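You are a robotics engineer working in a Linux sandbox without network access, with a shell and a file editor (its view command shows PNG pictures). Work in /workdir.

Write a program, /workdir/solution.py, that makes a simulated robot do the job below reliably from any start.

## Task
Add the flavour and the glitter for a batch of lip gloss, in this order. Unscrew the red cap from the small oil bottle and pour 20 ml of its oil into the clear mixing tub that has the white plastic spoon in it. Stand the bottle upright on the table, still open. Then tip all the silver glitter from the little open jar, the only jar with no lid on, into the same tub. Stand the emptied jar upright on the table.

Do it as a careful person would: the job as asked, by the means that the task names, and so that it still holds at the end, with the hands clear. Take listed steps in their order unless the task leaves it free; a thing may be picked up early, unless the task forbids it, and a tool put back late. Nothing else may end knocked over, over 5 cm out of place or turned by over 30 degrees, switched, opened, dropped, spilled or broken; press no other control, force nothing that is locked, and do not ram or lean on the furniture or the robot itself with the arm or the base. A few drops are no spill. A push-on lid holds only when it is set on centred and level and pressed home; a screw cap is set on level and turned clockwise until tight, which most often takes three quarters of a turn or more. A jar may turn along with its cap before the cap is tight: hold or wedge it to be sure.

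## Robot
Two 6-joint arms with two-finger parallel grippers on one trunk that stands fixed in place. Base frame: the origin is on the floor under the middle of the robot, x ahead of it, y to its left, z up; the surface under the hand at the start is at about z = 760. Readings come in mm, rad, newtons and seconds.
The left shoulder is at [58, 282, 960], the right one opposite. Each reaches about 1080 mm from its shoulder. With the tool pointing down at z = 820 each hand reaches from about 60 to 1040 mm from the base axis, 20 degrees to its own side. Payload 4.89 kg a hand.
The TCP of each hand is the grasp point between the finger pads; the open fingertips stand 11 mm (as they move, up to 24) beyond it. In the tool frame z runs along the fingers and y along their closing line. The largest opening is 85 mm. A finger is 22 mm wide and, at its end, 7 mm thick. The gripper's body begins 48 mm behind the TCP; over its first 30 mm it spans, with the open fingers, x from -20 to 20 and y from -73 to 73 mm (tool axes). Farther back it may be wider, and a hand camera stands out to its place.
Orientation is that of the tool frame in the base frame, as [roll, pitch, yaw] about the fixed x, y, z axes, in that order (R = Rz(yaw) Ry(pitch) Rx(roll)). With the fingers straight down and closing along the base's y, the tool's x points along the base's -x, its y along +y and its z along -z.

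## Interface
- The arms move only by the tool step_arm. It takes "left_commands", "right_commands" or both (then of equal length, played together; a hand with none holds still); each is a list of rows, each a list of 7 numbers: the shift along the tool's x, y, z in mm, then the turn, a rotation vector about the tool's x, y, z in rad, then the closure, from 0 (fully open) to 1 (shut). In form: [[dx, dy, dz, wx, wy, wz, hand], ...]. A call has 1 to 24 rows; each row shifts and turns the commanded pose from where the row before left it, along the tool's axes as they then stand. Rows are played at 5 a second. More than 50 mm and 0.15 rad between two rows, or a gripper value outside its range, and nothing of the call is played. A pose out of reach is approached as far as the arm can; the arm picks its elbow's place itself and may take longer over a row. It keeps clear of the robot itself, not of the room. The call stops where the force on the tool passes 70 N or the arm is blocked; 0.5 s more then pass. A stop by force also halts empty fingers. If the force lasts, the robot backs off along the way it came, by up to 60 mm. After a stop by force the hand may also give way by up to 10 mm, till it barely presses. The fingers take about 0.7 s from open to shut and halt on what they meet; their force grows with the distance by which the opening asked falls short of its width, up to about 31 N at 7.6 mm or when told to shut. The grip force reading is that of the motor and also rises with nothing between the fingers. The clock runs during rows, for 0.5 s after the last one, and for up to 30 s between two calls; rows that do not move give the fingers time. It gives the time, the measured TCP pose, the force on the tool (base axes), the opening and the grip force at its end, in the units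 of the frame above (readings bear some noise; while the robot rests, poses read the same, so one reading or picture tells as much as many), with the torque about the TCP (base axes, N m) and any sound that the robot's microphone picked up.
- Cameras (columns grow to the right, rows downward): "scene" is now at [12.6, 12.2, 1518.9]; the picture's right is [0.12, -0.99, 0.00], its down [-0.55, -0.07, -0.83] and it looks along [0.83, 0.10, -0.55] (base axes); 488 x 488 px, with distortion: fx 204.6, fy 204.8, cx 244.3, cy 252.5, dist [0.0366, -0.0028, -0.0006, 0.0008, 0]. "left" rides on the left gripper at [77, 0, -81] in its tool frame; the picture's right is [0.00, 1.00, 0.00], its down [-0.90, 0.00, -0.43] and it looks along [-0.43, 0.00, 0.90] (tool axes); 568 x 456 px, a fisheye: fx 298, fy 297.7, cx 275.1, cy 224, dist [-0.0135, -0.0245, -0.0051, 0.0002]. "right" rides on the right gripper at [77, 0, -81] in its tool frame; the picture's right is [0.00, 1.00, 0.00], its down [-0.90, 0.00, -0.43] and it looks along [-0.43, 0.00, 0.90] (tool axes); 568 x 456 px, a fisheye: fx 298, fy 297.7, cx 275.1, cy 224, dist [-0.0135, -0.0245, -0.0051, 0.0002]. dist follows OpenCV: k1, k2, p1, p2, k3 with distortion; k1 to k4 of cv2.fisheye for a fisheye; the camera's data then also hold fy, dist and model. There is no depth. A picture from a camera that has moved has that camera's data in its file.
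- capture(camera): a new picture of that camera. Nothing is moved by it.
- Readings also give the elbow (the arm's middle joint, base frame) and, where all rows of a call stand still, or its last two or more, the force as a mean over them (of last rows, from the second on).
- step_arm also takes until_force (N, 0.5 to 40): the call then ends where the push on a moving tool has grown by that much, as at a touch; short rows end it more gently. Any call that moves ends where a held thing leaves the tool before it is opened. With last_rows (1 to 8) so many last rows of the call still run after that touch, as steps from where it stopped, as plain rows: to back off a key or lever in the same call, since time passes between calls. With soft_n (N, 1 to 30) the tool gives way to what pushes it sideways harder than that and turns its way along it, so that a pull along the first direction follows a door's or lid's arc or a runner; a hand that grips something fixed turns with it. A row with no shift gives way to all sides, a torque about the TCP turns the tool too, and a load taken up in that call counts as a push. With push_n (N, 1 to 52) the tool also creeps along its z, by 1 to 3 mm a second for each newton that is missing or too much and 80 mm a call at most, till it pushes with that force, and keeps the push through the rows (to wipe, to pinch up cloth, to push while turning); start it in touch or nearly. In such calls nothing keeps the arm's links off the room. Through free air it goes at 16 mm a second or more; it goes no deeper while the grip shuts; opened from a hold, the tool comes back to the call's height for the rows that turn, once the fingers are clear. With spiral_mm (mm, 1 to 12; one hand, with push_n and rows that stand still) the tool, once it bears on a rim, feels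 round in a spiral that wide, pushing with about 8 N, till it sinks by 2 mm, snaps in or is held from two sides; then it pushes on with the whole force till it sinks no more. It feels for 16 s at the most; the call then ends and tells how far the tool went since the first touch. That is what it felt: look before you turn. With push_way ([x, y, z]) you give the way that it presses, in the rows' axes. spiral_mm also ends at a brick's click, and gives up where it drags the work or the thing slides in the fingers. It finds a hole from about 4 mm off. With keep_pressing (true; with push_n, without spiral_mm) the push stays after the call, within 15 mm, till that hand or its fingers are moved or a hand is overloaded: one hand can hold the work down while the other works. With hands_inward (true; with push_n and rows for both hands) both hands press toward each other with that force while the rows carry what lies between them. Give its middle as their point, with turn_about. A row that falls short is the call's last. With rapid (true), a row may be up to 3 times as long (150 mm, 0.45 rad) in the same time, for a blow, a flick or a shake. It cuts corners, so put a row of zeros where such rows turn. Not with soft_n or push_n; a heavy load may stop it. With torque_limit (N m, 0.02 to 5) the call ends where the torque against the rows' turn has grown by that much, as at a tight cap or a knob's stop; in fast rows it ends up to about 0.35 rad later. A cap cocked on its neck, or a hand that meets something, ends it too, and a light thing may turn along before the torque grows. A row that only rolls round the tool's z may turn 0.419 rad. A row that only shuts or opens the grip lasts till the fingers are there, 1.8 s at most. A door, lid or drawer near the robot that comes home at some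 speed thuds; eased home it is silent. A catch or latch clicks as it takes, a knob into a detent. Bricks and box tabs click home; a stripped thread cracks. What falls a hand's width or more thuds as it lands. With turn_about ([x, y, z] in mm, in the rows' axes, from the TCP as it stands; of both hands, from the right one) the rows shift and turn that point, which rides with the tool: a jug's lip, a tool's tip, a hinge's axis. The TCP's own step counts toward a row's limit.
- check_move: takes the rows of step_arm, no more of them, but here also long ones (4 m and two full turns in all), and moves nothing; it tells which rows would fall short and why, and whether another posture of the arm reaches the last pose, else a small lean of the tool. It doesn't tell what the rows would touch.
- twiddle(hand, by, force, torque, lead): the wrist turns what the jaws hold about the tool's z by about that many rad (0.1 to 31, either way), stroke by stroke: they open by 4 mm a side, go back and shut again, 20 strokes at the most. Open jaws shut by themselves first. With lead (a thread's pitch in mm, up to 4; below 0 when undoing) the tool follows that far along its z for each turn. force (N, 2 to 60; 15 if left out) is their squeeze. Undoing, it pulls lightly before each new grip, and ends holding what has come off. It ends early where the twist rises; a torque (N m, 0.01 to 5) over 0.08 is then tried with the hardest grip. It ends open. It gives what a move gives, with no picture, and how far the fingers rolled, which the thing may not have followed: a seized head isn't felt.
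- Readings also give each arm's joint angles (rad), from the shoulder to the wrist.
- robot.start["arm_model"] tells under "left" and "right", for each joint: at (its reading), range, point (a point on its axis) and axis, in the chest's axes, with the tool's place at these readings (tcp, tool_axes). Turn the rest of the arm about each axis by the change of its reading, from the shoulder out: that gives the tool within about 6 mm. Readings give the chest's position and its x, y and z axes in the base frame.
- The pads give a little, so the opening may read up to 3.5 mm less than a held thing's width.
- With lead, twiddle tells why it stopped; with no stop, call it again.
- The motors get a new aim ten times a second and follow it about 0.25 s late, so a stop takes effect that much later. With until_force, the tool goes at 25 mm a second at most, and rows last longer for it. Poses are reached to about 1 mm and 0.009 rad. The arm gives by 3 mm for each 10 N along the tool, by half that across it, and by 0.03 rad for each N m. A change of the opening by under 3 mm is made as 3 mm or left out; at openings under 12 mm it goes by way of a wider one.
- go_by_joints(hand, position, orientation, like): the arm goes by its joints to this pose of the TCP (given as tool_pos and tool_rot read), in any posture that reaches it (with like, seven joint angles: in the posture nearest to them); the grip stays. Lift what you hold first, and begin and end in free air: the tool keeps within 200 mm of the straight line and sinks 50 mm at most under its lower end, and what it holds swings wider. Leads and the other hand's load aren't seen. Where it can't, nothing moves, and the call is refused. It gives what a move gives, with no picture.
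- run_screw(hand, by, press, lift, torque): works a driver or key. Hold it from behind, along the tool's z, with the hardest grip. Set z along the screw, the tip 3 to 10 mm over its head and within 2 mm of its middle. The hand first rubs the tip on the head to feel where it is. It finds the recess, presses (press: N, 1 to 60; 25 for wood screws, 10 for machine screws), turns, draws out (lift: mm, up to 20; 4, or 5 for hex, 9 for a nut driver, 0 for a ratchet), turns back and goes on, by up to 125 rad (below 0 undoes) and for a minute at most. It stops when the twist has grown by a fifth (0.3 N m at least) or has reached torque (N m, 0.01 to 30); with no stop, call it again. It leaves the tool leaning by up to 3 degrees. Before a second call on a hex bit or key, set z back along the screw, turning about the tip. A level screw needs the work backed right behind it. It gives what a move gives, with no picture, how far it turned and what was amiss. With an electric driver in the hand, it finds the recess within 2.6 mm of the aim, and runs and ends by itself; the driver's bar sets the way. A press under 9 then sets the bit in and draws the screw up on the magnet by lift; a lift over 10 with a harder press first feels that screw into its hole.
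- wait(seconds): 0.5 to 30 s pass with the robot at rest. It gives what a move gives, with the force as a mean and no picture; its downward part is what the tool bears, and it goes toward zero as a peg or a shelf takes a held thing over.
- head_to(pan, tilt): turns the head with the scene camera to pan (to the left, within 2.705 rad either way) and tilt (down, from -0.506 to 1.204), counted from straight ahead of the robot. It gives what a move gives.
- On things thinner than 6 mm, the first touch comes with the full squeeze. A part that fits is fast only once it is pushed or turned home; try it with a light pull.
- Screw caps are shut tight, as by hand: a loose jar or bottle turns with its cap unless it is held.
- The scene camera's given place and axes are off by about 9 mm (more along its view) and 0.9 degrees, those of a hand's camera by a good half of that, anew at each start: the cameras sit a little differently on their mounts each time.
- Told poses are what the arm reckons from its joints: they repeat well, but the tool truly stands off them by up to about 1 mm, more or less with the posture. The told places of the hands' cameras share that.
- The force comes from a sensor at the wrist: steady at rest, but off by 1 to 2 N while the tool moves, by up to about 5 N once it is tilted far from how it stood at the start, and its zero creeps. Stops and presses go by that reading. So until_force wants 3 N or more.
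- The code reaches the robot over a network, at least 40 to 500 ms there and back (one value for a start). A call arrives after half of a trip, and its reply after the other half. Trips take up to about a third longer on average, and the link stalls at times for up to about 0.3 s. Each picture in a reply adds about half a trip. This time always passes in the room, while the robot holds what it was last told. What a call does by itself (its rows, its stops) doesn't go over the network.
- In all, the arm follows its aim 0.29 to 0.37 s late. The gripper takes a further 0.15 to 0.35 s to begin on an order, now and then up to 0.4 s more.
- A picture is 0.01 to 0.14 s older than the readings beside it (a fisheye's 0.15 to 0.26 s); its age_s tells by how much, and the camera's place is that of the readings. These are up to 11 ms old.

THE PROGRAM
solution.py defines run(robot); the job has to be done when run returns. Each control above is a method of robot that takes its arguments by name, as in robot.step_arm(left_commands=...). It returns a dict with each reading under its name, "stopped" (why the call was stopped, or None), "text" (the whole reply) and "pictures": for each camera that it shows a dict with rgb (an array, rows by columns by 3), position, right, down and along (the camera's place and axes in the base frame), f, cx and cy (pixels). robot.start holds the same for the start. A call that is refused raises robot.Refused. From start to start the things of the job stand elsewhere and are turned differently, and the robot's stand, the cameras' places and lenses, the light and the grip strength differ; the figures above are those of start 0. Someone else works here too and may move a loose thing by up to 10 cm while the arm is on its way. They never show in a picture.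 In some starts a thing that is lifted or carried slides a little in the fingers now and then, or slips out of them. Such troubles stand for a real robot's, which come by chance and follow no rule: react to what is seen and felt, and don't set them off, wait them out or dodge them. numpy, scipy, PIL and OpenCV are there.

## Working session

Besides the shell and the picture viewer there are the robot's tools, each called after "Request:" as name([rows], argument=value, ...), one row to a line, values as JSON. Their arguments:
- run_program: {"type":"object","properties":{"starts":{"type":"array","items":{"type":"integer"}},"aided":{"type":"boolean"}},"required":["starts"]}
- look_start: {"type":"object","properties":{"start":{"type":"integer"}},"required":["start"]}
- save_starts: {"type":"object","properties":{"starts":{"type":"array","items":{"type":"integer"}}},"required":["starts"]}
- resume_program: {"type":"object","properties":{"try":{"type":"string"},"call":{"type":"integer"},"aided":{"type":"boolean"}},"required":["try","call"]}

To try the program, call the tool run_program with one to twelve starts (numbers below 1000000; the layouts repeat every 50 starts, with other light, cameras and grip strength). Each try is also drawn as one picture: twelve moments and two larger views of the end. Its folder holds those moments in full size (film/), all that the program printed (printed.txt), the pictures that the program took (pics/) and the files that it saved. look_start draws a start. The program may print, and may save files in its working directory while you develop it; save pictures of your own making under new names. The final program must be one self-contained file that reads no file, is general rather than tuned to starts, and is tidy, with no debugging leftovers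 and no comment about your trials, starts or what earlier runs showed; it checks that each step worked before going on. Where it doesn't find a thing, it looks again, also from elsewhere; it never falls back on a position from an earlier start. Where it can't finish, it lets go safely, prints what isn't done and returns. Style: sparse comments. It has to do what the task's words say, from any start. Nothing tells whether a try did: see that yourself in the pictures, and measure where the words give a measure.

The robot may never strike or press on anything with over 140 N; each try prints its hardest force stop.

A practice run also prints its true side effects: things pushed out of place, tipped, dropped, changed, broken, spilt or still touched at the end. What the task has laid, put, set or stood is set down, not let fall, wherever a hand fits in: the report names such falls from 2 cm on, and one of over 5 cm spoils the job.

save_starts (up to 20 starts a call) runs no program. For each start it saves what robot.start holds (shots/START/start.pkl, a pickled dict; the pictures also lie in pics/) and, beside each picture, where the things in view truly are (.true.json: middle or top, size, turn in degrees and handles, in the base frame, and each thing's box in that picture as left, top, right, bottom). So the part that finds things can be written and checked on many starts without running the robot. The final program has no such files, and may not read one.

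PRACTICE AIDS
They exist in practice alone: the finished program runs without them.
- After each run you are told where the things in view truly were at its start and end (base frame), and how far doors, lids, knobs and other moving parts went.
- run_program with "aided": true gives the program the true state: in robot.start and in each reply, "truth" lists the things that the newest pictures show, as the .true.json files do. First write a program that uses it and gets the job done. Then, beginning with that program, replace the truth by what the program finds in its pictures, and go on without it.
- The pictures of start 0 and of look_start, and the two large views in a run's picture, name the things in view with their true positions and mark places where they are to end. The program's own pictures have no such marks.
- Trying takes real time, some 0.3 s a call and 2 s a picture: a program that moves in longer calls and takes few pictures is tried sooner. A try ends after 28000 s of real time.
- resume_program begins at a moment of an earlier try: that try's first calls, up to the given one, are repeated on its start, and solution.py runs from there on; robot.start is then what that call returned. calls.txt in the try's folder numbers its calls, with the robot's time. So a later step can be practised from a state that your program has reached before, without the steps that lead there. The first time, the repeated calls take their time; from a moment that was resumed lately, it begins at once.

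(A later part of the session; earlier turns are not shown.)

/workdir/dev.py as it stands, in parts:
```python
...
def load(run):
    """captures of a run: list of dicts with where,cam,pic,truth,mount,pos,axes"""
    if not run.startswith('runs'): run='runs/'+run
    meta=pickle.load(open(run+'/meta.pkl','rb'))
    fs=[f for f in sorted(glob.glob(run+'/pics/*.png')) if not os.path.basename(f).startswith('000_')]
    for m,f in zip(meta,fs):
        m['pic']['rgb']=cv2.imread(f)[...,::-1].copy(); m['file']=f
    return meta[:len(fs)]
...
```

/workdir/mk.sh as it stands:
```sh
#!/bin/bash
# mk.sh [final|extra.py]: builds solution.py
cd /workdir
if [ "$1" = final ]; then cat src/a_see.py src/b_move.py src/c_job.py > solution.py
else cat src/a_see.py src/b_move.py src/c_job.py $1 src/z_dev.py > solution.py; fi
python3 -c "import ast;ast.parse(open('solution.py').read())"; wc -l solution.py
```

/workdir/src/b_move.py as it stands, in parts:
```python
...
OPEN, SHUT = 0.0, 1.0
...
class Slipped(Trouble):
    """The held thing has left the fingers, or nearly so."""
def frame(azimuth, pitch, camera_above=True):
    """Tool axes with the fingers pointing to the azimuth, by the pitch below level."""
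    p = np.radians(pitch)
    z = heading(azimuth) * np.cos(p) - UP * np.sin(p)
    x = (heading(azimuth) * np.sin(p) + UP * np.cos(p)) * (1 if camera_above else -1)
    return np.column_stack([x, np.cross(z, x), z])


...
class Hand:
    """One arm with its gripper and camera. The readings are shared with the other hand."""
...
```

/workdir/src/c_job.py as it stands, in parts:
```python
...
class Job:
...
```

Request:
run_program(starts=[30,31,32,33,34,35,36,37,38,39], aided=false)

```text
start 30: the program ran to its end; ended at 283 s after 172 calls; force stops 0; side effects: none; picture: runs/029_start30/film.png
truly, at the start (base frame, mm): cherry oil bottle middle [920.0, 277.0, 806.0], turned 0.0 degrees; mixing tub middle [960.0, 0.0, 799.0], turned -76.0 degrees; work table top [975.0, -50.0, 760.0], turned -90.0 degrees; glitter jar middle [783.0, -237.0, 776.0], turned 129.0 degrees; lid middle [700.0, -350.0, 764.0], turned -90.0 degrees
truly, at the end (base frame, mm): cherry oil bottle middle [651.0, 277.0, 806.0], turned -13.0 degrees; mixing tub middle [960.0, 0.0, 799.0], turned -76.0 degrees; work table top [975.0, -50.0, 760.0], turned -90.0 degrees; glitter jar middle [777.0, -190.0, 776.0], turned 132.0 degrees; lid middle [700.0, -350.0, 764.0], turned -90.0 degrees; kitchen scale tare button middle [874.0, 355.0, 779.0], slid to -0.0 (shut 0.0, open 2.0); pigment pouch middle [911.0, -431.0, 763.0], turned -86.0 degrees
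truly, parts that move: kitchen scale tare button slides from 0 (shut) to 2 (open) mm: -0 at the start, -0 to -0 on the way, -0 at the end; blue pouch zip turns from 0 (shut) to 70 (open) degrees: -0 at the start, -0 to -0 on the way, -0 at the end; red pouch zip turns from 0 (shut) to 70 (open) degrees: -0 at the start, -0 to -0 on the way, -0 at the end; purple pouch zip turns from 0 (shut) to 70 (open) degrees: -0 at the start, -0 to -0 on the way, -0 at the end; oil pump slides from 0 (shut) to 13 (open) mm: -0 at the start, -0 to -0 on the way, -0 at the end
Oil poured: 19 g by the scale, about 21 ml.
Done.

start 31: the program ran to its end; ended at 273 s after 171 calls; force stops 0; side effects: none; picture: runs/029_start31/film.png
truly, at the start (base frame, mm): cherry oil bottle middle [613.0, -2.0, 806.0], turned 113.0 degrees; mixing tub middle [910.0, 0.0, 799.0], turned -76.0 degrees; work table top [925.0, -50.0, 760.0], turned -90.0 degrees; glitter jar middle [725.0, 40.0, 776.0], turned 77.0 degrees; lid middle [613.0, -2.0, 849.0], turned 113.0 degrees
truly, at the end (base frame, mm): cherry oil bottle middle [650.0, 277.0, 806.0], turned 128.0 degrees; mixing tub middle [910.0, 0.0, 799.0], turned -76.0 degrees; work table top [925.0, -50.0, 760.0], turned -90.0 degrees; glitter jar middle [699.0, -15.0, 776.0], turned 76.0 degrees; lid middle [650.0, -350.0, 764.0], turned -90.0 degrees; kitchen scale tare button middle [824.0, 355.0, 779.0], slid to -0.0 (shut 0.0, open 2.0); pigment pouch middle [861.0, -431.0, 763.0], turned -86.0 degrees; pigment pouch middle [858.0, -538.0, 763.0], turned -93.0 degrees; lid middle [830.0, 650.0, 791.0], turned -87.0 degrees; glitter jar middle [830.0, 650.0, 776.0], turned -87.0 degrees; red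 pouch zip middle [903.0, -428.0, 763.0], turned to -0.0 degrees (shut 0.0, open 70.0); kitchen scale middle [910.0, 410.0, 769.0], turned -90.0 degrees
truly, parts that move: kitchen scale tare button slides from 0 (shut) to 2 (open) mm: -0 at the start, -0 to -0 on the way, -0 at the end; blue pouch zip turns from 0 (shut) to 70 (open) degrees: -0 at the start, -0 to -0 on the way, -0 at the end; red pouch zip turns from 0 (shut) to 70 (open) degrees: -0 at the start, -0 to -0 on the way, -0 at the end; purple pouch zip turns from 0 (shut) to 70 (open) degrees: -0 at the start, -0 to -0 on the way, -0 at the end; alcohol spray trigger turns from 0 (shut) to 20 (open) degrees: -0 at the start, -0 to -0 on the way, -0 at the end; oil pump slides from 0 (shut) to 13 (open) mm: -0 at the start, -0 to -0 on the way, -0 at the end
Oil poured: 20 g by the scale, about 22 ml.
Done.

start 32: the program ran to its end; ended at 444 s after 287 calls; force stops 0; side effects: glitter silver tipped; picture: runs/029_start32/film.png
truly, at the start (base frame, mm): cherry oil bottle middle [688.0, 248.0, 806.0], turned -69.0 degrees; mixing tub middle [860.0, -50.0, 799.0], turned -76.0 degrees; work table top [875.0, -100.0, 760.0], turned -90.0 degrees; glitter jar middle [568.0, 32.0, 776.0], turned 71.0 degrees; lid middle [688.0, 248.0, 849.0], turned -69.0 degrees; lid middle [600.0, -400.0, 764.0], turned -90.0 degrees
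truly, at the end (base frame, mm): cherry oil bottle middle [649.0, 283.0, 806.0], turned -59.0 degrees; mixing tub middle [860.0, -50.0, 799.0], turned -76.0 degrees; work table top [875.0, -100.0, 760.0], turned -90.0 degrees; glitter jar middle [253.0, 73.0, 16.0], turned 21.0 degrees; lid middle [600.0, -400.0, 764.0], turned -90.0 degrees; kitchen scale tare button middle [774.0, 305.0, 779.0], slid to -0.0 (shut 0.0, open 2.0); lid middle [780.0, 600.0, 791.0], turned -87.0 degrees; pigment pouch middle [811.0, -481.0, 763.0], turned -86.0 degrees; glitter jar middle [780.0, 600.0, 776.0], turned -87.0 degrees; lid middle [890.0, 560.0, 849.0], turned -81.0 degrees; pigment pouch middle [808.0, -588.0, 763.0], turned -93.0 degrees; red pouch zip middle [852.0, -478.0, 763.0], turned to -0.0 degrees (shut 0.0, open 70.0); kitchen scale middle [860.0, 360.0, 769.0], turned -90.0 degrees; vanilla oil bottle middle [890.0, 560.0, 806.0], turned -81.0 degrees; purple pouch zip middle [849.0, -590.0, 763.0], turned to -0.0 degrees (shut 0.0, open 70.0); lid middle [638.0, -95.0, 767.0], turned -52.0 degrees
truly, parts that move: kitchen scale tare button slides from 0 (shut) to 2 (open) mm: -0 at the start, -0 to -0 on the way, -0 at the end; blue pouch zip turns from 0 (shut) to 70 (open) degrees: -0 at the start, -0 to -0 on the way, -0 at the end; red pouch zip turns from 0 (shut) to 70 (open) degrees: -0 at the start, -0 to -0 on the way, -0 at the end; purple pouch zip turns from 0 (shut) to 70 (open) degrees: -0 at the start, -0 to -0 on the way, -0 at the end; oil pump slides from 0 (shut) to 13 (open) mm: -0 at the start, -0 to -0 on the way, -0 at the end
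Oil poured: 20 g by the scale, about 22 ml.
Trying again: the jar slipped out of the fingers.
Trying again: the jar slipped out of the fingers.
Stopped: the jar, upright, can't be found. Not done: tip in the glitter, stand the jar on the table.

start 33: the program ran to its end; ended at 322 s after 192 calls; force stops 0; side effects: none; picture: runs/029_start33/film.png
truly, at the start (base frame, mm): cherry oil bottle middle [567.0, -106.0, 806.0], turned 99.0 degrees; mixing tub middle [910.0, -50.0, 799.0], turned -76.0 degrees; work table top [925.0, -100.0, 760.0], turned -90.0 degrees; glitter jar middle [552.0, -330.0, 776.0], turned -90.0 degrees; lid middle [567.0, -106.0, 849.0], turned 99.0 degrees; kitchen scale tare button middle [824.0, 305.0, 779.0], slid to -0.0 (shut 0.0, open 2.0)
truly, at the end (base frame, mm): cherry oil bottle middle [650.0, 279.0, 806.0], turned 122.0 degrees; mixing tub middle [910.0, -50.0, 799.0], turned -76.0 degrees; work table top [925.0, -100.0, 760.0], turned -90.0 degrees; glitter jar middle [615.0, -340.0, 776.0], turned -122.0 degrees; lid middle [650.0, -400.0, 764.0], turned -90.0 degrees; kitchen scale tare button middle [824.0, 305.0, 779.0], slid to -0.0 (shut 0.0, open 2.0); lid middle [830.0, 600.0, 791.0], turned -87.0 degrees; pigment pouch middle [861.0, -481.0, 763.0], turned -86.0 degrees; glitter jar middle [830.0, 600.0, 776.0], turned -87.0 degrees; pigment pouch middle [858.0, -588.0, 763.0], turned -93.0 degrees; lid middle [940.0, 560.0, 849.0], turned -81.0 degrees
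truly, parts that move: kitchen scale tare button slides from 0 (shut) to 2 (open) mm: -0 at the start, -0 to -0 on the way, -0 at the end; blue pouch zip turns from 0 (shut) to 70 (open) degrees: -0 at the start, -0 to -0 on the way, -0 at the end; red pouch zip turns from 0 (shut) to 70 (open) degrees: -0 at the start, -0 to -0 on the way, -0 at the end; purple pouch zip turns from 0 (shut) to 70 (open) degrees: -0 at the start, -0 to -0 on the way, -0 at the end; oil pump slides from 0 (shut) to 13 (open) mm: -0 at the start, -0 to -0 on the way, -0 at the end
Oil poured: 19 g by the scale, about 21 ml.
Done.

start 34: the program ran to its end; ended at 261 s after 173 calls; force stops 0; side effects: none; picture: runs/029_start34/film.png
truly, at the start (base frame, mm): cherry oil bottle middle [612.0, 382.0, 806.0], turned -33.0 degrees; mixing tub middle [910.0, 0.0, 799.0], turned -76.0 degrees; work table top [925.0, -50.0, 760.0], turned -90.0 degrees; glitter jar middle [750.0, -338.0, 776.0], turned 169.0 degrees; lid middle [612.0, 382.0, 849.0], turned -33.0 degrees; kitchen scale tare button middle [824.0, 355.0, 779.0], slid to -0.0 (shut 0.0, open 2.0)
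truly, at the end (base frame, mm): cherry oil bottle middle [653.0, 277.0, 806.0], turned -65.0 degrees; mixing tub middle [910.0, 0.0, 799.0], turned -76.0 degrees; work table top [925.0, -50.0, 760.0], turned -90.0 degrees; glitter jar middle [729.0, -298.0, 776.0], turned 172.0 degrees; lid middle [650.0, -350.0, 764.0], turned -90.0 degrees; kitchen scale tare button middle [824.0, 355.0, 779.0], slid to -0.0 (shut 0.0, open 2.0); pigment pouch middle [861.0, -431.0, 763.0], turned -86.0 degrees; pigment pouch middle [858.0, -538.0, 763.0], turned -93.0 degrees; red pouch zip middle [902.0, -428.0, 763.0], turned to -0.0 degrees (shut 0.0, open 70.0); kitchen scale middle [910.0, 410.0, 769.0], turned -90.0 degrees
truly, parts that move: kitchen scale tare button slides from 0 (shut) to 2 (open) mm: -0 at the start, -0 to -0 on the way, -0 at the end; blue pouch zip turns from 0 (shut) to 70 (open) degrees: -0 at the start, -0 to -0 on the way, -0 at the end; red pouch zip turns from 0 (shut) to 70 (open) degrees: -0 at the start, -0 to -0 on the way, -0 at the end; purple pouch zip turns from 0 (shut) to 70 (open) degrees: -0 at the start, -0 to -0 on the way, -0 at the end; alcohol spray trigger turns from 0 (shut) to 20 (open) degrees: -0 at the start, -0 to -0 on the way, -0 at the end; oil pump slides from 0 (shut) to 13 (open) mm: -0 at the start, -0 to -0 on the way, -0 at the end
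Oil poured: 19 g by the scale, about 21 ml.
Done.

start 35: the program ran to its end; ended at 265 s after 177 calls; force stops 0; side effects: none; picture: runs/029_start35/film.png
truly, at the start (base frame, mm): cherry oil bottle middle [753.0, 128.0, 806.0], turned 1.0 degrees; mixing tub middle [910.0, 50.0, 799.0], turned -76.0 degrees; work table top [925.0, 0.0, 760.0], turned -90.0 degrees; glitter jar middle [663.0, -1.0, 776.0], turned -106.0 degrees; lid middle [753.0, 128.0, 849.0], turned 1.0 degrees
truly, at the end (base frame, mm): cherry oil bottle middle [650.0, 277.0, 806.0], turned -7.0 degrees; mixing tub middle [910.0, 50.0, 799.0], turned -76.0 degrees; work table top [925.0, 0.0, 760.0], turned -90.0 degrees; glitter jar middle [698.0, 44.0, 776.0], turned -134.0 degrees; lid middle [650.0, -300.0, 764.0], turned -90.0 degrees; kitchen scale tare button middle [824.0, 405.0, 779.0], slid to -0.0 (shut 0.0, open 2.0); pigment pouch middle [858.0, -488.0, 763.0], turned -93.0 degrees; pigment pouch middle [861.0, -381.0, 763.0], turned -86.0 degrees; lid middle [555.0, -94.0, 767.0], turned 25.0 degrees; kitchen scale middle [910.0, 460.0, 769.0], turned -90.0 degrees; purple pouch zip middle [900.0, -490.0, 763.0], turned to -0.0 degrees (shut 0.0, open 70.0)
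truly, parts that move: kitchen scale tare button slides from 0 (shut) to 2 (open) mm: -0 at the start, -0 to -0 on the way, -0 at the end; blue pouch zip turns from 0 (shut) to 70 (open) degrees: -0 at the start, -0 to -0 on the way, -0 at the end; purple pouch zip turns from 0 (shut) to 70 (open) degrees: -0 at the start, -0 to -0 on the way, -0 at the end; red pouch zip turns from 0 (shut) to 70 (open) degrees: -0 at the start, -0 to -0 on the way, -0 at the end; alcohol spray trigger turns from 0 (shut) to 20 (open) degrees: -0 at the start, -0 to -0 on the way, -0 at the end; oil pump slides from 0 (shut) to 13 (open) mm: -0 at the start, -0 to -0 on the way, -0 at the end
Oil poured: 20 g by the scale, about 22 ml.
Done.

start 36: the program ran to its end; ended at 290 s after 171 calls; force stops 0; side effects: none; picture: runs/029_start36/film.png
truly, at the start (base frame, mm): cherry oil bottle middle [669.0, 130.0, 806.0], turned -50.0 degrees; mixing tub middle [910.0, 50.0, 799.0], turned -76.0 degrees; work table top [925.0, 0.0, 760.0], turned -90.0 degrees; glitter jar middle [740.0, -108.0, 776.0], turned 93.0 degrees; lid middle [650.0, -300.0, 764.0], turned -90.0 degrees; lid middle [669.0, 130.0, 849.0], turned -50.0 degrees
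truly, at the end (base frame, mm): cherry oil bottle middle [650.0, 277.0, 806.0], turned -55.0 degrees; mixing tub middle [910.0, 50.0, 799.0], turned -76.0 degrees; work table top [925.0, 0.0, 760.0], turned -90.0 degrees; glitter jar middle [728.0, -57.0, 776.0], turned 96.0 degrees; lid middle [650.0, -300.0, 764.0], turned -90.0 degrees; kitchen scale tare button middle [824.0, 405.0, 779.0], slid to -0.0 (shut 0.0, open 2.0); pigment pouch middle [858.0, -488.0, 763.0], turned -93.0 degrees; pigment pouch middle [861.0, -381.0, 763.0], turned -86.0 degrees; kitchen scale middle [910.0, 460.0, 769.0], turned -90.0 degrees; purple pouch zip middle [900.0, -490.0, 763.0], turned to -0.0 degrees (shut 0.0, open 70.0)
truly, parts that move: kitchen scale tare button slides from 0 (shut) to 2 (open) mm: -0 at the start, -0 to -0 on the way, -0 at the end; blue pouch zip turns from 0 (shut) to 70 (open) degrees: -0 at the start, -0 to -0 on the way, -0 at the end; purple pouch zip turns from 0 (shut) to 70 (open) degrees: -0 at the start, -0 to -0 on the way, -0 at the end; red pouch zip turns from 0 (shut) to 70 (open) degrees: -0 at the start, -0 to -0 on the way, -0 at the end; alcohol spray trigger turns from 0 (shut) to 20 (open) degrees: -0 at the start, -0 to -0 on the way, -0 at the end; oil pump slides from 0 (shut) to 13 (open) mm: -0 at the start, -0 to -0 on the way, -0 at the end
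Oil poured: 19 g by the scale, about 21 ml.
Done.

start 37: the program ran to its end; ended at 262 s after 172 calls; force stops 0; side effects: none; picture: runs/029_start37/film.png
truly, at the start (base frame, mm): cherry oil bottle middle [570.0, 84.0, 806.0], turned -9.0 degrees; mixing tub middle [860.0, 0.0, 799.0], turned -76.0 degrees; work table top [875.0, -50.0, 760.0], turned -90.0 degrees; glitter jar middle [699.0, -177.0, 776.0], turned -130.0 degrees; lid middle [570.0, 84.0, 849.0], turned -9.0 degrees; lid middle [600.0, -350.0, 764.0], turned -90.0 degrees; pigment pouch middle [811.0, -431.0, 763.0], turned -86.0 degrees; red pouch zip middle [852.0, -428.0, 763.0], turned to -0.0 degrees (shut 0.0, open 70.0); pigment pouch middle [839.0, -140.0, 768.0], turned -42.0 degrees
truly, at the end (base frame, mm): cherry oil bottle middle [651.0, 277.0, 806.0], turned 2.0 degrees; mixing tub middle [860.0, 0.0, 799.0], turned -76.0 degrees; work table top [875.0, -50.0, 760.0], turned -90.0 degrees; glitter jar middle [687.0, -123.0, 776.0], turned -125.0 degrees; lid middle [600.0, -350.0, 764.0], turned -90.0 degrees; kitchen scale tare button middle [774.0, 355.0, 779.0], slid to -0.0 (shut 0.0, open 2.0); pigment pouch middle [811.0, -431.0, 763.0], turned -86.0 degrees; pigment pouch middle [808.0, -538.0, 763.0], turned -93.0 degrees; lid middle [780.0, 650.0, 791.0], turned -87.0 degrees; kitchen scale middle [860.0, 410.0, 769.0], turned -90.0 degrees; red pouch zip middle [852.0, -428.0, 763.0], turned to -0.0 degrees (shut 0.0, open 70.0); purple pouch zip middle [850.0, -540.0, 763.0], turned to -0.0 degrees (shut 0.0, open 70.0)
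truly, parts that move: red pouch zip turns from 0 (shut) to 70 (open) degrees: -0 at the start, -0 to -0 on the way, -0 at the end; kitchen scale tare button slides from 0 (shut) to 2 (open) mm: -0 at the start, -0 to -0 on the way, -0 at the end; blue pouch zip turns from 0 (shut) to 70 (open) degrees: -0 at the start, -0 to -0 on the way, -0 at the end; purple pouch zip turns from 0 (shut) to 70 (open) degrees: -0 at the start, -0 to -0 on the way, -0 at the end; alcohol spray trigger turns from 0 (shut) to 20 (open) degrees: -0 at the start, -0 to -0 on the way, -0 at the end; oil pump slides from 0 (shut) to 13 (open) mm: -0 at the start, -0 to -0 on the way, -0 at the end
Oil poured: 19 g by the scale, about 21 ml.
Done.

start 38: the program ran to its end; ended at 319 s after 207 calls; force stops 0; side effects: glitter silver tipped; picture: runs/029_start38/film.png
truly, at the start (base frame, mm): cherry oil bottle middle [581.0, 157.0, 806.0], turned 22.0 degrees; mixing tub middle [910.0, 50.0, 799.0], turned -76.0 degrees; work table top [925.0, 0.0, 760.0], turned -90.0 degrees; glitter jar middle [743.0, 88.0, 776.0], turned 0.0 degrees; lid middle [581.0, 157.0, 849.0], turned 22.0 degrees
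truly, at the end (base frame, mm): cherry oil bottle middle [650.0, 278.0, 806.0], turned 23.0 degrees; mixing tub middle [910.0, 50.0, 799.0], turned -76.0 degrees; work table top [925.0, 0.0, 760.0], turned -90.0 degrees; glitter jar middle [746.0, -15.0, 780.0], turned -59.0 degrees; lid middle [650.0, -300.0, 764.0], turned -90.0 degrees; kitchen scale tare button middle [824.0, 405.0, 779.0], slid to -0.0 (shut 0.0, open 2.0); pigment pouch middle [858.0, -488.0, 763.0], turned -93.0 degrees; pigment pouch middle [861.0, -381.0, 763.0], turned -86.0 degrees; kitchen scale middle [910.0, 460.0, 769.0], turned -90.0 degrees; purple pouch zip middle [900.0, -490.0, 763.0], turned to -0.0 degrees (shut 0.0, open 70.0)
truly, parts that move: kitchen scale tare button slides from 0 (shut) to 2 (open) mm: -0 at the start, -0 to -0 on the way, -0 at the end; blue pouch zip turns from 0 (shut) to 70 (open) degrees: -0 at the start, -0 to -0 on the way, -0 at the end; purple pouch zip turns from 0 (shut) to 70 (open) degrees: -0 at the start, -0 to -0 on the way, -0 at the end; red pouch zip turns from 0 (shut) to 70 (open) degrees: -0 at the start, -0 to -0 on the way, -0 at the end; alcohol spray trigger turns from 0 (shut) to 20 (open) degrees: -0 at the start, -0 to -0 on the way, -0 at the end; oil pump slides from 0 (shut) to 13 (open) mm: -0 at the start, -0 to -0 on the way, -0 at the end
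Oil poured: 19 g by the scale, about 21 ml.
Trying again: the jar slipped out of the fingers.
Stopped: the jar can't be found. Not done: stand the jar on the table.

start 39: the program ran to its end; ended at 271 s after 172 calls; force stops 0; side effects: none; picture: runs/029_start39/film.png
truly, at the start (base frame, mm): cherry oil bottle middle [608.0, 272.0, 806.0], turned 163.0 degrees; mixing tub middle [910.0, -50.0, 799.0], turned -76.0 degrees; work table top [925.0, -100.0, 760.0], turned -90.0 degrees; glitter jar middle [754.0, -149.0, 776.0], turned 44.0 degrees; lid middle [608.0, 272.0, 849.0], turned 163.0 degrees
truly, at the end (base frame, mm): cherry oil bottle middle [659.0, 271.0, 806.0], turned 162.0 degrees; mixing tub middle [910.0, -50.0, 799.0], turned -76.0 degrees; work table top [925.0, -100.0, 760.0], turned -90.0 degrees; glitter jar middle [698.0, -124.0, 776.0], turned 47.0 degrees; lid middle [650.0, -400.0, 764.0], turned -90.0 degrees; kitchen scale tare button middle [824.0, 305.0, 779.0], slid to -0.0 (shut 0.0, open 2.0); lid middle [830.0, 600.0, 791.0], turned -87.0 degrees; pigment pouch middle [861.0, -481.0, 763.0], turned -86.0 degrees; glitter jar middle [830.0, 600.0, 776.0], turned -87.0 degrees; pigment pouch middle [858.0, -588.0, 763.0], turned -93.0 degrees; lid middle [940.0, 560.0, 849.0], turned -81.0 degrees; red pouch zip middle [902.0, -478.0, 763.0], turned to -0.0 degrees (shut 0.0, open 70.0)
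truly, parts that move: kitchen scale tare button slides from 0 (shut) to 2 (open) mm: -0 at the start, -0 to -0 on the way, -0 at the end; blue pouch zip turns from 0 (shut) to 70 (open) degrees: -0 at the start, -0 to -0 on the way, -0 at the end; purple pouch zip turns from 0 (shut) to 70 (open) degrees: -0 at the start, -0 to -0 on the way, -0 at the end; red pouch zip turns from 0 (shut) to 70 (open) degrees: -0 at the start, -0 to -0 on the way, -0 at the end; oil pump slides from 0 (shut) to 13 (open) mm: -0 at the start, -0 to -0 on the way, -0 at the end
Oil poured: 19 g by the scale, about 21 ml.
Done.
```

```bash
cd /workdir; for s in 32 38; do echo == $s; ls runs/029_start$s/pics/*.png | sed 's/.*\///' | tail -32 | tr '\n' ' '; echo; done; sed -n '160,185p' runs/029_start38/calls.txt | tr '\n' ';'; cat mont.py; cat runs/029_start38/printed.txt | tail -5
```

```text
== 32
227_right.png 229_right.png 231_right.png 235_right.png 240_right.png 243_right.png 245_right.png 248_right.png 251_right.png 256_right.png 259_right.png 262_right.png 264_right.png 267_right.png 272_right.png 275_right.png 278_right.png 280_right.png 283_right.png 288_right.png 291_right.png 294_right.png 296_right.png 299_right.png 304_right.png 307_right.png 311_right.png 314_right.png 317_right.png 320_right.png 323_right.png 326_right.png 
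== 38
117_left.png 119_left.png 122_left.png 126_right.png 128_left.png 131_right.png 137_left.png 139_left.png 142_left.png 147_left.png 152_left.png 154_left.png 156_left.png 159_left.png 163_left.png 168_left.png 174_right.png 176_right.png 178_right.png 181_right.png 185_left.png 187_right.png 189_left.png 204_right.png 216_right.png 221_right.png 224_right.png 227_right.png 230_right.png 233_right.png 236_right.png 240_right.png 
160 269.8 s wait;161 275.5 s step_arm;162 276.8 s step_arm;163 280.1 s step_arm;164 280.3 s check_move;165 280.6 s check_move;166 280.8 s check_move;167 281.1 s check_move;168 281.4 s check_move;169 281.6 s check_move;170 285.6 s step_arm;171 285.8 s capture;172 286.4 s check_move;173 286.6 s check_move;174 286.9 s check_move;175 287.1 s check_move;176 287.4 s check_move;177 287.6 s check_move;178 288.4 s step_arm;179 290.2 s step_arm;180 290.4 s check_move;181 290.7 s check_move;182 292.3 s step_arm;183 292.6 s capture;184 293.9 s step_arm;185 294.2 s check_move;import sys,cv2,numpy as np
def mont(files,out,cols=3,scale=1.0,crop=None):
    ims=[cv2.imread(f) if isinstance(f,str) else f for f in files]
    if crop: ims=[i[crop[1]:crop[3],crop[0]:crop[2]] for i in ims]
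    if scale!=1: ims=[cv2.resize(i,None,fx=scale,fy=scale,interpolation=cv2.INTER_CUBIC if scale>1 else cv2.INTER_AREA) for i in ims]
    h=max(i.shape[0] for i in ims); w=max(i.shape[1] for i in ims)
    cols=min(cols,len(ims)); rows=(len(ims)+cols-1)//cols
    M=np.zeros((rows*h,cols*w,3),np.uint8)
    for k,i in enumerate(ims): M[k//cols*h:k//cols*h+i.shape[0],k%cols*w:k%cols*w+i.shape[1]]=i
    cv2.imwrite(out,M)
if __name__=='__main__':
    mont(sys.argv[4:],sys.argv[1],int(sys.argv[2]),float(sys.argv[3]))
Oil poured: 19 g by the scale, about 21 ml.
Trying again: the jar slipped out of the fingers.
Stopped: the jar can't be found. Not done: stand the jar on the table.
```

```bash
cd /workdir && python3 mont.py pics/f38.png 3 0.65 runs/029_start38/pics/{181,187,204,216,221,224}_right.png; ls runs/029_start32/pics/*_right.png | sed 's/.*\///; s/_right.png//' | tr '\n' ' '; python3 - <<'EOF'
import json,glob
for f in sorted(glob.glob('/workdir/runs/029_start32/pics/*_right.json'))[8:30]:
    j=json.load(open(f)); print(f[-14:-11],[round(x) for x in j['position']],end='; ')
EOF
```

```text
000 007 011 051 053 056 058 126 131 173 175 177 181 186 202 207 209 211 214 223 227 229 231 235 240 243 245 248 251 256 259 262 264 267 272 275 278 280 283 288 291 294 296 299 304 307 311 314 317 320 323 326 131 [760, -226, 1101]; 173 [448, -75, 951]; 175 [503, -28, 909]; 177 [537, 3, 888]; 181 [536, 2, 917]; 186 [782, -72, 1011]; 202 [444, -80, 951]; 207 [403, -98, 950]; 209 [460, -43, 909]; 211 [494, -12, 887]; 214 [494, -12, 917]; 223 [402, -97, 950]; 227 [367, -70, 951]; 229 [418, -8, 910]; 231 [450, 29, 886]; 235 [450, 29, 917]; 240 [364, -69, 950]; 243 [362, -73, 950]; 245 [415, -12, 910]; 248 [446, 22, 887]; 251 [447, 23, 917]; 256 [359, -77, 950]; 
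```

View /workdir/pics/f38.png

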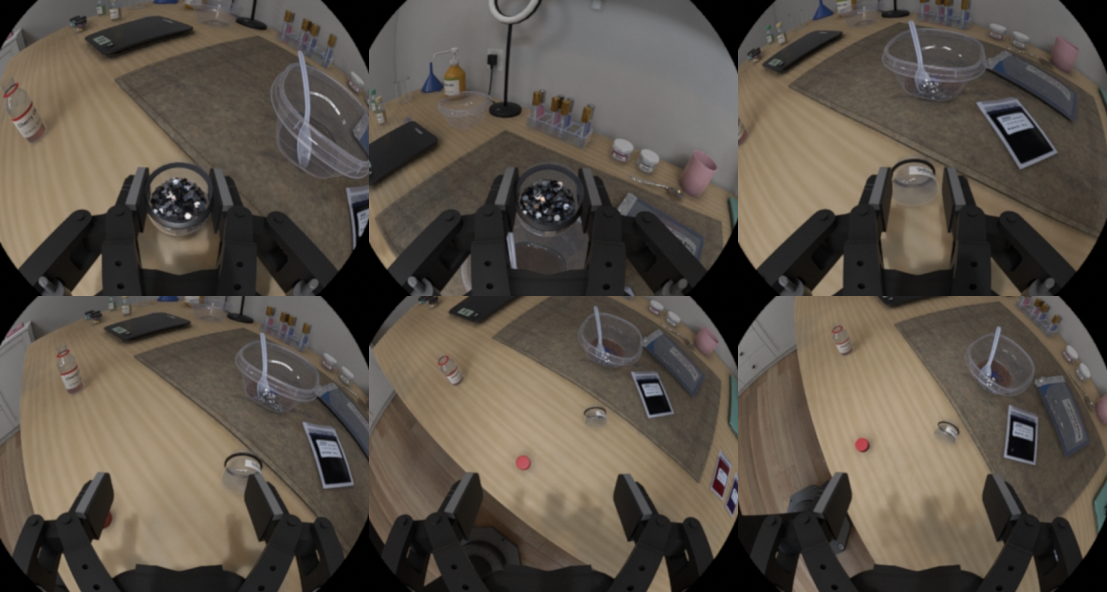

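```bash
cd /workdir && python3 mont.py pics/f32.png 4 0.5 runs/029_start32/pics/{186,202,211,214,223,251,299,307}_right.png; python3 -c "
import pickle,glob
s=pickle.load(open(sorted(glob.glob('shots/*/start.pkl'))[0],'rb')); print(s['arm_model']['right']['range'])"
```

```text
[[-2.96706, 2.96706], [-1.65806, 1.95477], [0.0, 0.0], [0.03491, 2.86234], [-1.15192, 4.76475], [-2.96706, 2.96706], [-3.05433, 3.05433]]
```

View /workdir/pics/f32.png

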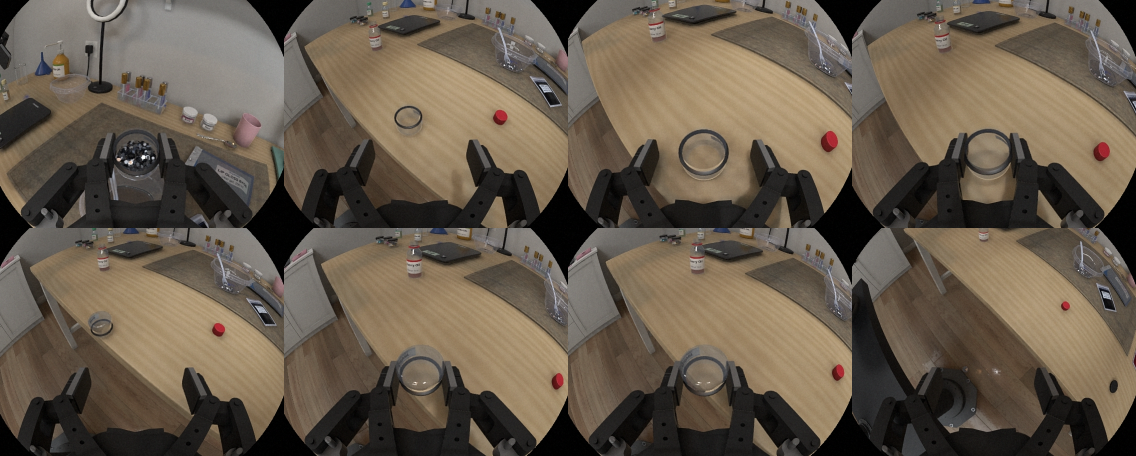

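```bash
cd /workdir
cat > x_gentle.py <<'EOF'

_grip = Hand.grip
def _gentle(s, closure):
    if closure == SHUT and s.side == 'right' and s.camera_above: closure = 0.56
    _grip(s, closure)
Hand.grip = _gentle
_call = Hand.call
def _call2(s, name, **k):
    r = _call(s, name, **k)
    if s.held and s.closure == 0.56 and s.width < 38.3:
        s.held = None
        raise Slipped('the jar slipped (gentle)')
    return r
Hand.call = _call2
_take = Job.take
_n = [0]
def _take2(s, hand, thing):
    _take(s, hand, thing)
Job.take = _take2
EOF
./mk.sh x_gentle.py
```

```text
1235 solution.py
```

Request:
run_program(starts=[32,38,5427,5123,1879,920], aided=true)

```text
start 32: the program ran to its end; ended at 300 s after 172 calls; force stops 0; side effects: none; picture: runs/030_start32/film.png
truly, at the start (base frame, mm): cherry oil bottle middle [688.0, 248.0, 806.0], turned -69.0 degrees; mixing tub middle [860.0, -50.0, 799.0], turned -76.0 degrees; work table top [875.0, -100.0, 760.0], turned -90.0 degrees; glitter jar middle [568.0, 32.0, 776.0], turned 71.0 degrees; lid middle [688.0, 248.0, 849.0], turned -69.0 degrees; lid middle [600.0, -400.0, 764.0], turned -90.0 degrees
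truly, at the end (base frame, mm): cherry oil bottle middle [653.0, 284.0, 806.0], turned -58.0 degrees; mixing tub middle [860.0, -50.0, 799.0], turned -76.0 degrees; work table top [875.0, -100.0, 760.0], turned -90.0 degrees; glitter jar middle [519.0, 21.0, 776.0], turned 70.0 degrees; lid middle [600.0, -400.0, 764.0], turned -90.0 degrees; kitchen scale tare button middle [774.0, 305.0, 779.0], slid to -0.0 (shut 0.0, open 2.0); lid middle [780.0, 600.0, 791.0], turned -87.0 degrees; pigment pouch middle [811.0, -481.0, 763.0], turned -86.0 degrees; glitter jar middle [780.0, 600.0, 776.0], turned -87.0 degrees; lid middle [890.0, 560.0, 849.0], turned -81.0 degrees; pigment pouch middle [808.0, -588.0, 763.0], turned -93.0 degrees; red pouch zip middle [852.0, -478.0, 763.0], turned to -0.0 degrees (shut 0.0, open 70.0); kitchen scale middle [860.0, 360.0, 769.0], turned -90.0 degrees; vanilla oil bottle middle [890.0, 560.0, 806.0], turned -81.0 degrees; purple pouch zip middle [849.0, -590.0, 763.0], turned to -0.0 degrees (shut 0.0, open 70.0)
truly, parts that move: kitchen scale tare button slides from 0 (shut) to 2 (open) mm: -0 at the start, -0 to -0 on the way, -0 at the end; blue pouch zip turns from 0 (shut) to 70 (open) degrees: -0 at the start, -0 to -0 on the way, -0 at the end; red pouch zip turns from 0 (shut) to 70 (open) degrees: -0 at the start, -0 to -0 on the way, -0 at the end; purple pouch zip turns from 0 (shut) to 70 (open) degrees: -0 at the start, -0 to -0 on the way, -0 at the end; oil pump slides from 0 (shut) to 13 (open) mm: -0 at the start, -0 to -0 on the way, -0 at the end
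Oil poured: 19 g by the scale, about 21 ml.
Done.
t 300.3 weights 50 31 tilt 93.3

start 38: the program ran to its end; ended at 297 s after 183 calls; force stops 0; side effects: none; picture: runs/030_start38/film.png
truly, at the start (base frame, mm): cherry oil bottle middle [581.0, 157.0, 806.0], turned 22.0 degrees; mixing tub middle [910.0, 50.0, 799.0], turned -76.0 degrees; work table top [925.0, 0.0, 760.0], turned -90.0 degrees; glitter jar middle [743.0, 88.0, 776.0], turned 0.0 degrees; lid middle [581.0, 157.0, 849.0], turned 22.0 degrees
truly, at the end (base frame, mm): cherry oil bottle middle [651.0, 278.0, 806.0], turned 22.0 degrees; mixing tub middle [910.0, 50.0, 799.0], turned -76.0 degrees; work table top [925.0, 0.0, 760.0], turned -90.0 degrees; glitter jar middle [726.0, -39.0, 776.0], turned -23.0 degrees; lid middle [650.0, -300.0, 764.0], turned -90.0 degrees; kitchen scale tare button middle [824.0, 405.0, 779.0], slid to -0.0 (shut 0.0, open 2.0); pigment pouch middle [858.0, -488.0, 763.0], turned -93.0 degrees; pigment pouch middle [861.0, -381.0, 763.0], turned -86.0 degrees; purple pouch zip middle [900.0, -490.0, 763.0], turned to -0.0 degrees (shut 0.0, open 70.0); kitchen scale middle [910.0, 460.0, 769.0], turned -90.0 degrees; red pouch zip middle [902.0, -378.0, 763.0], turned to -0.0 degrees (shut 0.0, open 70.0)
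truly, parts that move: kitchen scale tare button slides from 0 (shut) to 2 (open) mm: -0 at the start, -0 to -0 on the way, -0 at the end; blue pouch zip turns from 0 (shut) to 70 (open) degrees: -0 at the start, -0 to -0 on the way, -0 at the end; purple pouch zip turns from 0 (shut) to 70 (open) degrees: -0 at the start, -0 to -0 on the way, -0 at the end; red pouch zip turns from 0 (shut) to 70 (open) degrees: -0 at the start, -0 to -0 on the way, -0 at the end; alcohol spray trigger turns from 0 (shut) to 20 (open) degrees: -0 at the start, -0 to -0 on the way, -0 at the end; oil pump slides from 0 (shut) to 13 (open) mm: -0 at the start, -0 to -0 on the way, -0 at the end
Oil poured: 19 g by the scale, about 21 ml.
Done.
t 297.1 weights 51 32 tilt 92.61290322580646

start 5427: the program ran to its end; ended at 305 s after 172 calls; force stops 0; side effects: none; picture: runs/030_start5427/film.png
truly, at the start (base frame, mm): cherry oil bottle middle [694.0, 336.0, 806.0], turned 10.0 degrees; mixing tub middle [960.0, -50.0, 799.0], turned -76.0 degrees; work table top [975.0, -100.0, 760.0], turned -90.0 degrees; glitter jar middle [673.0, 14.0, 776.0], turned -23.0 degrees; lid middle [694.0, 336.0, 849.0], turned 10.0 degrees; kitchen scale tare button middle [874.0, 305.0, 779.0], slid to -0.0 (shut 0.0, open 2.0)
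truly, at the end (base frame, mm): cherry oil bottle middle [654.0, 277.0, 806.0], turned 1.0 degrees; mixing tub middle [960.0, -50.0, 799.0], turned -76.0 degrees; work table top [975.0, -100.0, 760.0], turned -90.0 degrees; glitter jar middle [626.0, 31.0, 776.0], turned -16.0 degrees; lid middle [700.0, -400.0, 764.0], turned -90.0 degrees; kitchen scale tare button middle [874.0, 305.0, 779.0], slid to -0.0 (shut 0.0, open 2.0); lid middle [880.0, 600.0, 791.0], turned -87.0 degrees; pigment pouch middle [911.0, -481.0, 763.0], turned -86.0 degrees
truly, parts that move: kitchen scale tare button slides from 0 (shut) to 2 (open) mm: -0 at the start, -0 to -0 on the way, -0 at the end; blue pouch zip turns from 0 (shut) to 70 (open) degrees: -0 at the start, -0 to -0 on the way, -0 at the end; red pouch zip turns from 0 (shut) to 70 (open) degrees: -0 at the start, -0 to -0 on the way, -0 at the end; oil pump slides from 0 (shut) to 13 (open) mm: -0 at the start, -0 to -0 on the way, -0 at the end; purple pouch zip turns from 0 (shut) to 70 (open) degrees: -0 at the start, -0 to -0 on the way, -0 at the end
Oil poured: 18 g by the scale, about 20 ml.
Done.
t 305.3 weights 50 32 tilt 93.3

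start 5123: the program ran to its end; ended at 276 s after 171 calls; force stops 0; side effects: none; picture: runs/030_start5123/film.png
truly, at the start (base frame, mm): cherry oil bottle middle [626.0, 363.0, 806.0], turned 179.0 degrees; mixing tub middle [960.0, 0.0, 799.0], turned -76.0 degrees; glitter jar middle [626.0, -236.0, 776.0], turned 9.0 degrees; lid middle [626.0, 363.0, 849.0], turned 179.0 degrees
truly, at the end (base frame, mm): cherry oil bottle middle [654.0, 276.0, 806.0], turned -179.0 degrees; mixing tub middle [960.0, 0.0, 799.0], turned -76.0 degrees; work table top [975.0, -50.0, 760.0], turned -90.0 degrees; glitter jar middle [652.0, -184.0, 776.0], turned 13.0 degrees; lid middle [700.0, -350.0, 764.0], turned -90.0 degrees; kitchen scale tare button middle [874.0, 355.0, 779.0], slid to -0.0 (shut 0.0, open 2.0); pigment pouch middle [911.0, -431.0, 763.0], turned -86.0 degrees
truly, parts that move: kitchen scale tare button slides from 0 (shut) to 2 (open) mm: -0 at the start, -0 to -0 on the way, -0 at the end; blue pouch zip turns from 0 (shut) to 70 (open) degrees: -0 at the start, -0 to -0 on the way, -0 at the end; red pouch zip turns from 0 (shut) to 70 (open) degrees: -0 at the start, -0 to -0 on the way, -0 at the end; purple pouch zip turns from 0 (shut) to 70 (open) degrees: -0 at the start, -0 to -0 on the way, -0 at the end; oil pump slides from 0 (shut) to 13 (open) mm: -0 at the start, -0 to -0 on the way, -0 at the end
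Oil poured: 19 g by the scale, about 21 ml.
Done.
t 276.0 weights 50 31 tilt 93.3

start 1879: the program ran to its end; ended at 263 s after 172 calls; force stops 0; side effects: none; picture: runs/030_start1879/film.png
truly, at the start (base frame, mm): cherry oil bottle middle [706.0, 93.0, 806.0], turned -45.0 degrees; mixing tub middle [860.0, 50.0, 799.0], turned -76.0 degrees; work table top [875.0, 0.0, 760.0], turned -90.0 degrees; glitter jar middle [630.0, -39.0, 776.0], turned -67.0 degrees; lid middle [706.0, 93.0, 849.0], turned -45.0 degrees
truly, at the end (base frame, mm): cherry oil bottle middle [652.0, 277.0, 806.0], turned -54.0 degrees; mixing tub middle [860.0, 50.0, 799.0], turned -76.0 degrees; work table top [875.0, 0.0, 760.0], turned -90.0 degrees; glitter jar middle [645.0, -94.0, 776.0], turned -72.0 degrees; lid middle [600.0, -300.0, 764.0], turned -90.0 degrees; kitchen scale tare button middle [774.0, 405.0, 779.0], slid to -0.0 (shut 0.0, open 2.0); pigment pouch middle [808.0, -488.0, 763.0], turned -93.0 degrees; pigment pouch middle [811.0, -381.0, 763.0], turned -86.0 degrees; kitchen scale middle [860.0, 460.0, 769.0], turned -90.0 degrees; purple pouch zip middle [850.0, -490.0, 763.0], turned to -0.0 degrees (shut 0.0, open 70.0); red pouch zip middle [852.0, -378.0, 763.0], turned to -0.0 degrees (shut 0.0, open 70.0); mini spatula middle [780.0, -657.0, 763.0], turned -95.0 degrees; lid middle [560.0, 104.0, 767.0], turned -16.0 degrees
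truly, parts that move: kitchen scale tare button slides from 0 (shut) to 2 (open) mm: -0 at the start, -0 to -0 on the way, -0 at the end; blue pouch zip turns from 0 (shut) to 70 (open) degrees: -0 at the start, -0 to -0 on the way, -0 at the end; purple pouch zip turns from 0 (shut) to 70 (open) degrees: -0 at the start, -0 to -0 on the way, -0 at the end; red pouch zip turns from 0 (shut) to 70 (open) degrees: -0 at the start, -0 to -0 on the way, -0 at the end; alcohol spray trigger turns from 0 (shut) to 20 (open) degrees: -0 at the start, -0 to -0 on the way, -0 at the end; filler lever turns from 0 (shut) to 50 (open) degrees: -0 at the start, -0 to -0 on the way, -0 at the end; oil pump slides from 0 (shut) to 13 (open) mm: -0 at the start, -0 to -0 on the way, -0 at the end
Oil poured: 19 g by the scale, about 21 ml.
Done.
t 263.0 weights 50 31 tilt 93.3

start 920: the program ran to its end; ended at 274 s after 187 calls; force stops 0; side effects: glitter silver tipped; glitter silver was dropped, not set down; picture: runs/030_start920/film.png
truly, at the start (base frame, mm): cherry oil bottle middle [728.0, 376.0, 806.0], turned 12.0 degrees; mixing tub middle [910.0, 0.0, 799.0], turned -76.0 degrees; work table top [925.0, -50.0, 760.0], turned -90.0 degrees; glitter jar middle [733.0, -51.0, 776.0], turned -165.0 degrees; lid middle [728.0, 376.0, 849.0], turned 12.0 degrees
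truly, at the end (base frame, mm): cherry oil bottle middle [656.0, 278.0, 806.0], turned -2.0 degrees; mixing tub middle [917.0, 1.0, 799.0], turned -79.0 degrees; work table top [925.0, -50.0, 760.0], turned -90.0 degrees; glitter jar middle [940.0, 15.0, 791.0], turned 113.0 degrees; lid middle [650.0, -350.0, 764.0], turned -90.0 degrees; kitchen scale tare button middle [824.0, 355.0, 779.0], slid to -0.0 (shut 0.0, open 2.0); pigment pouch middle [861.0, -431.0, 763.0], turned -86.0 degrees; pigment pouch middle [858.0, -538.0, 763.0], turned -93.0 degrees; red pouch zip middle [903.0, -428.0, 763.0], turned to -0.0 degrees (shut 0.0, open 70.0); kitchen scale middle [910.0, 410.0, 769.0], turned -90.0 degrees
truly, parts that move: kitchen scale tare button slides from 0 (shut) to 2 (open) mm: -0 at the start, -0 to -0 on the way, -0 at the end; blue pouch zip turns from 0 (shut) to 70 (open) degrees: -0 at the start, -0 to -0 on the way, -0 at the end; red pouch zip turns from 0 (shut) to 70 (open) degrees: -0 at the start, -0 to -0 on the way, -0 at the end; purple pouch zip turns from 0 (shut) to 70 (open) degrees: -0 at the start, -0 to -0 on the way, -0 at the end; alcohol spray trigger turns from 0 (shut) to 20 (open) degrees: -0 at the start, -0 to -0 on the way, -0 at the end; oil pump slides from 0 (shut) to 13 (open) mm: -0 at the start, -0 to -0 on the way, -0 at the end
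Oil poured: 19 g by the scale, about 21 ml.
Trying again: the jar slipped (gentle).
Stopped: the jar can't be found. Not done: tip in the glitter, stand the jar on the table.
t 273.6 weights 49 30 tilt 94.05
```

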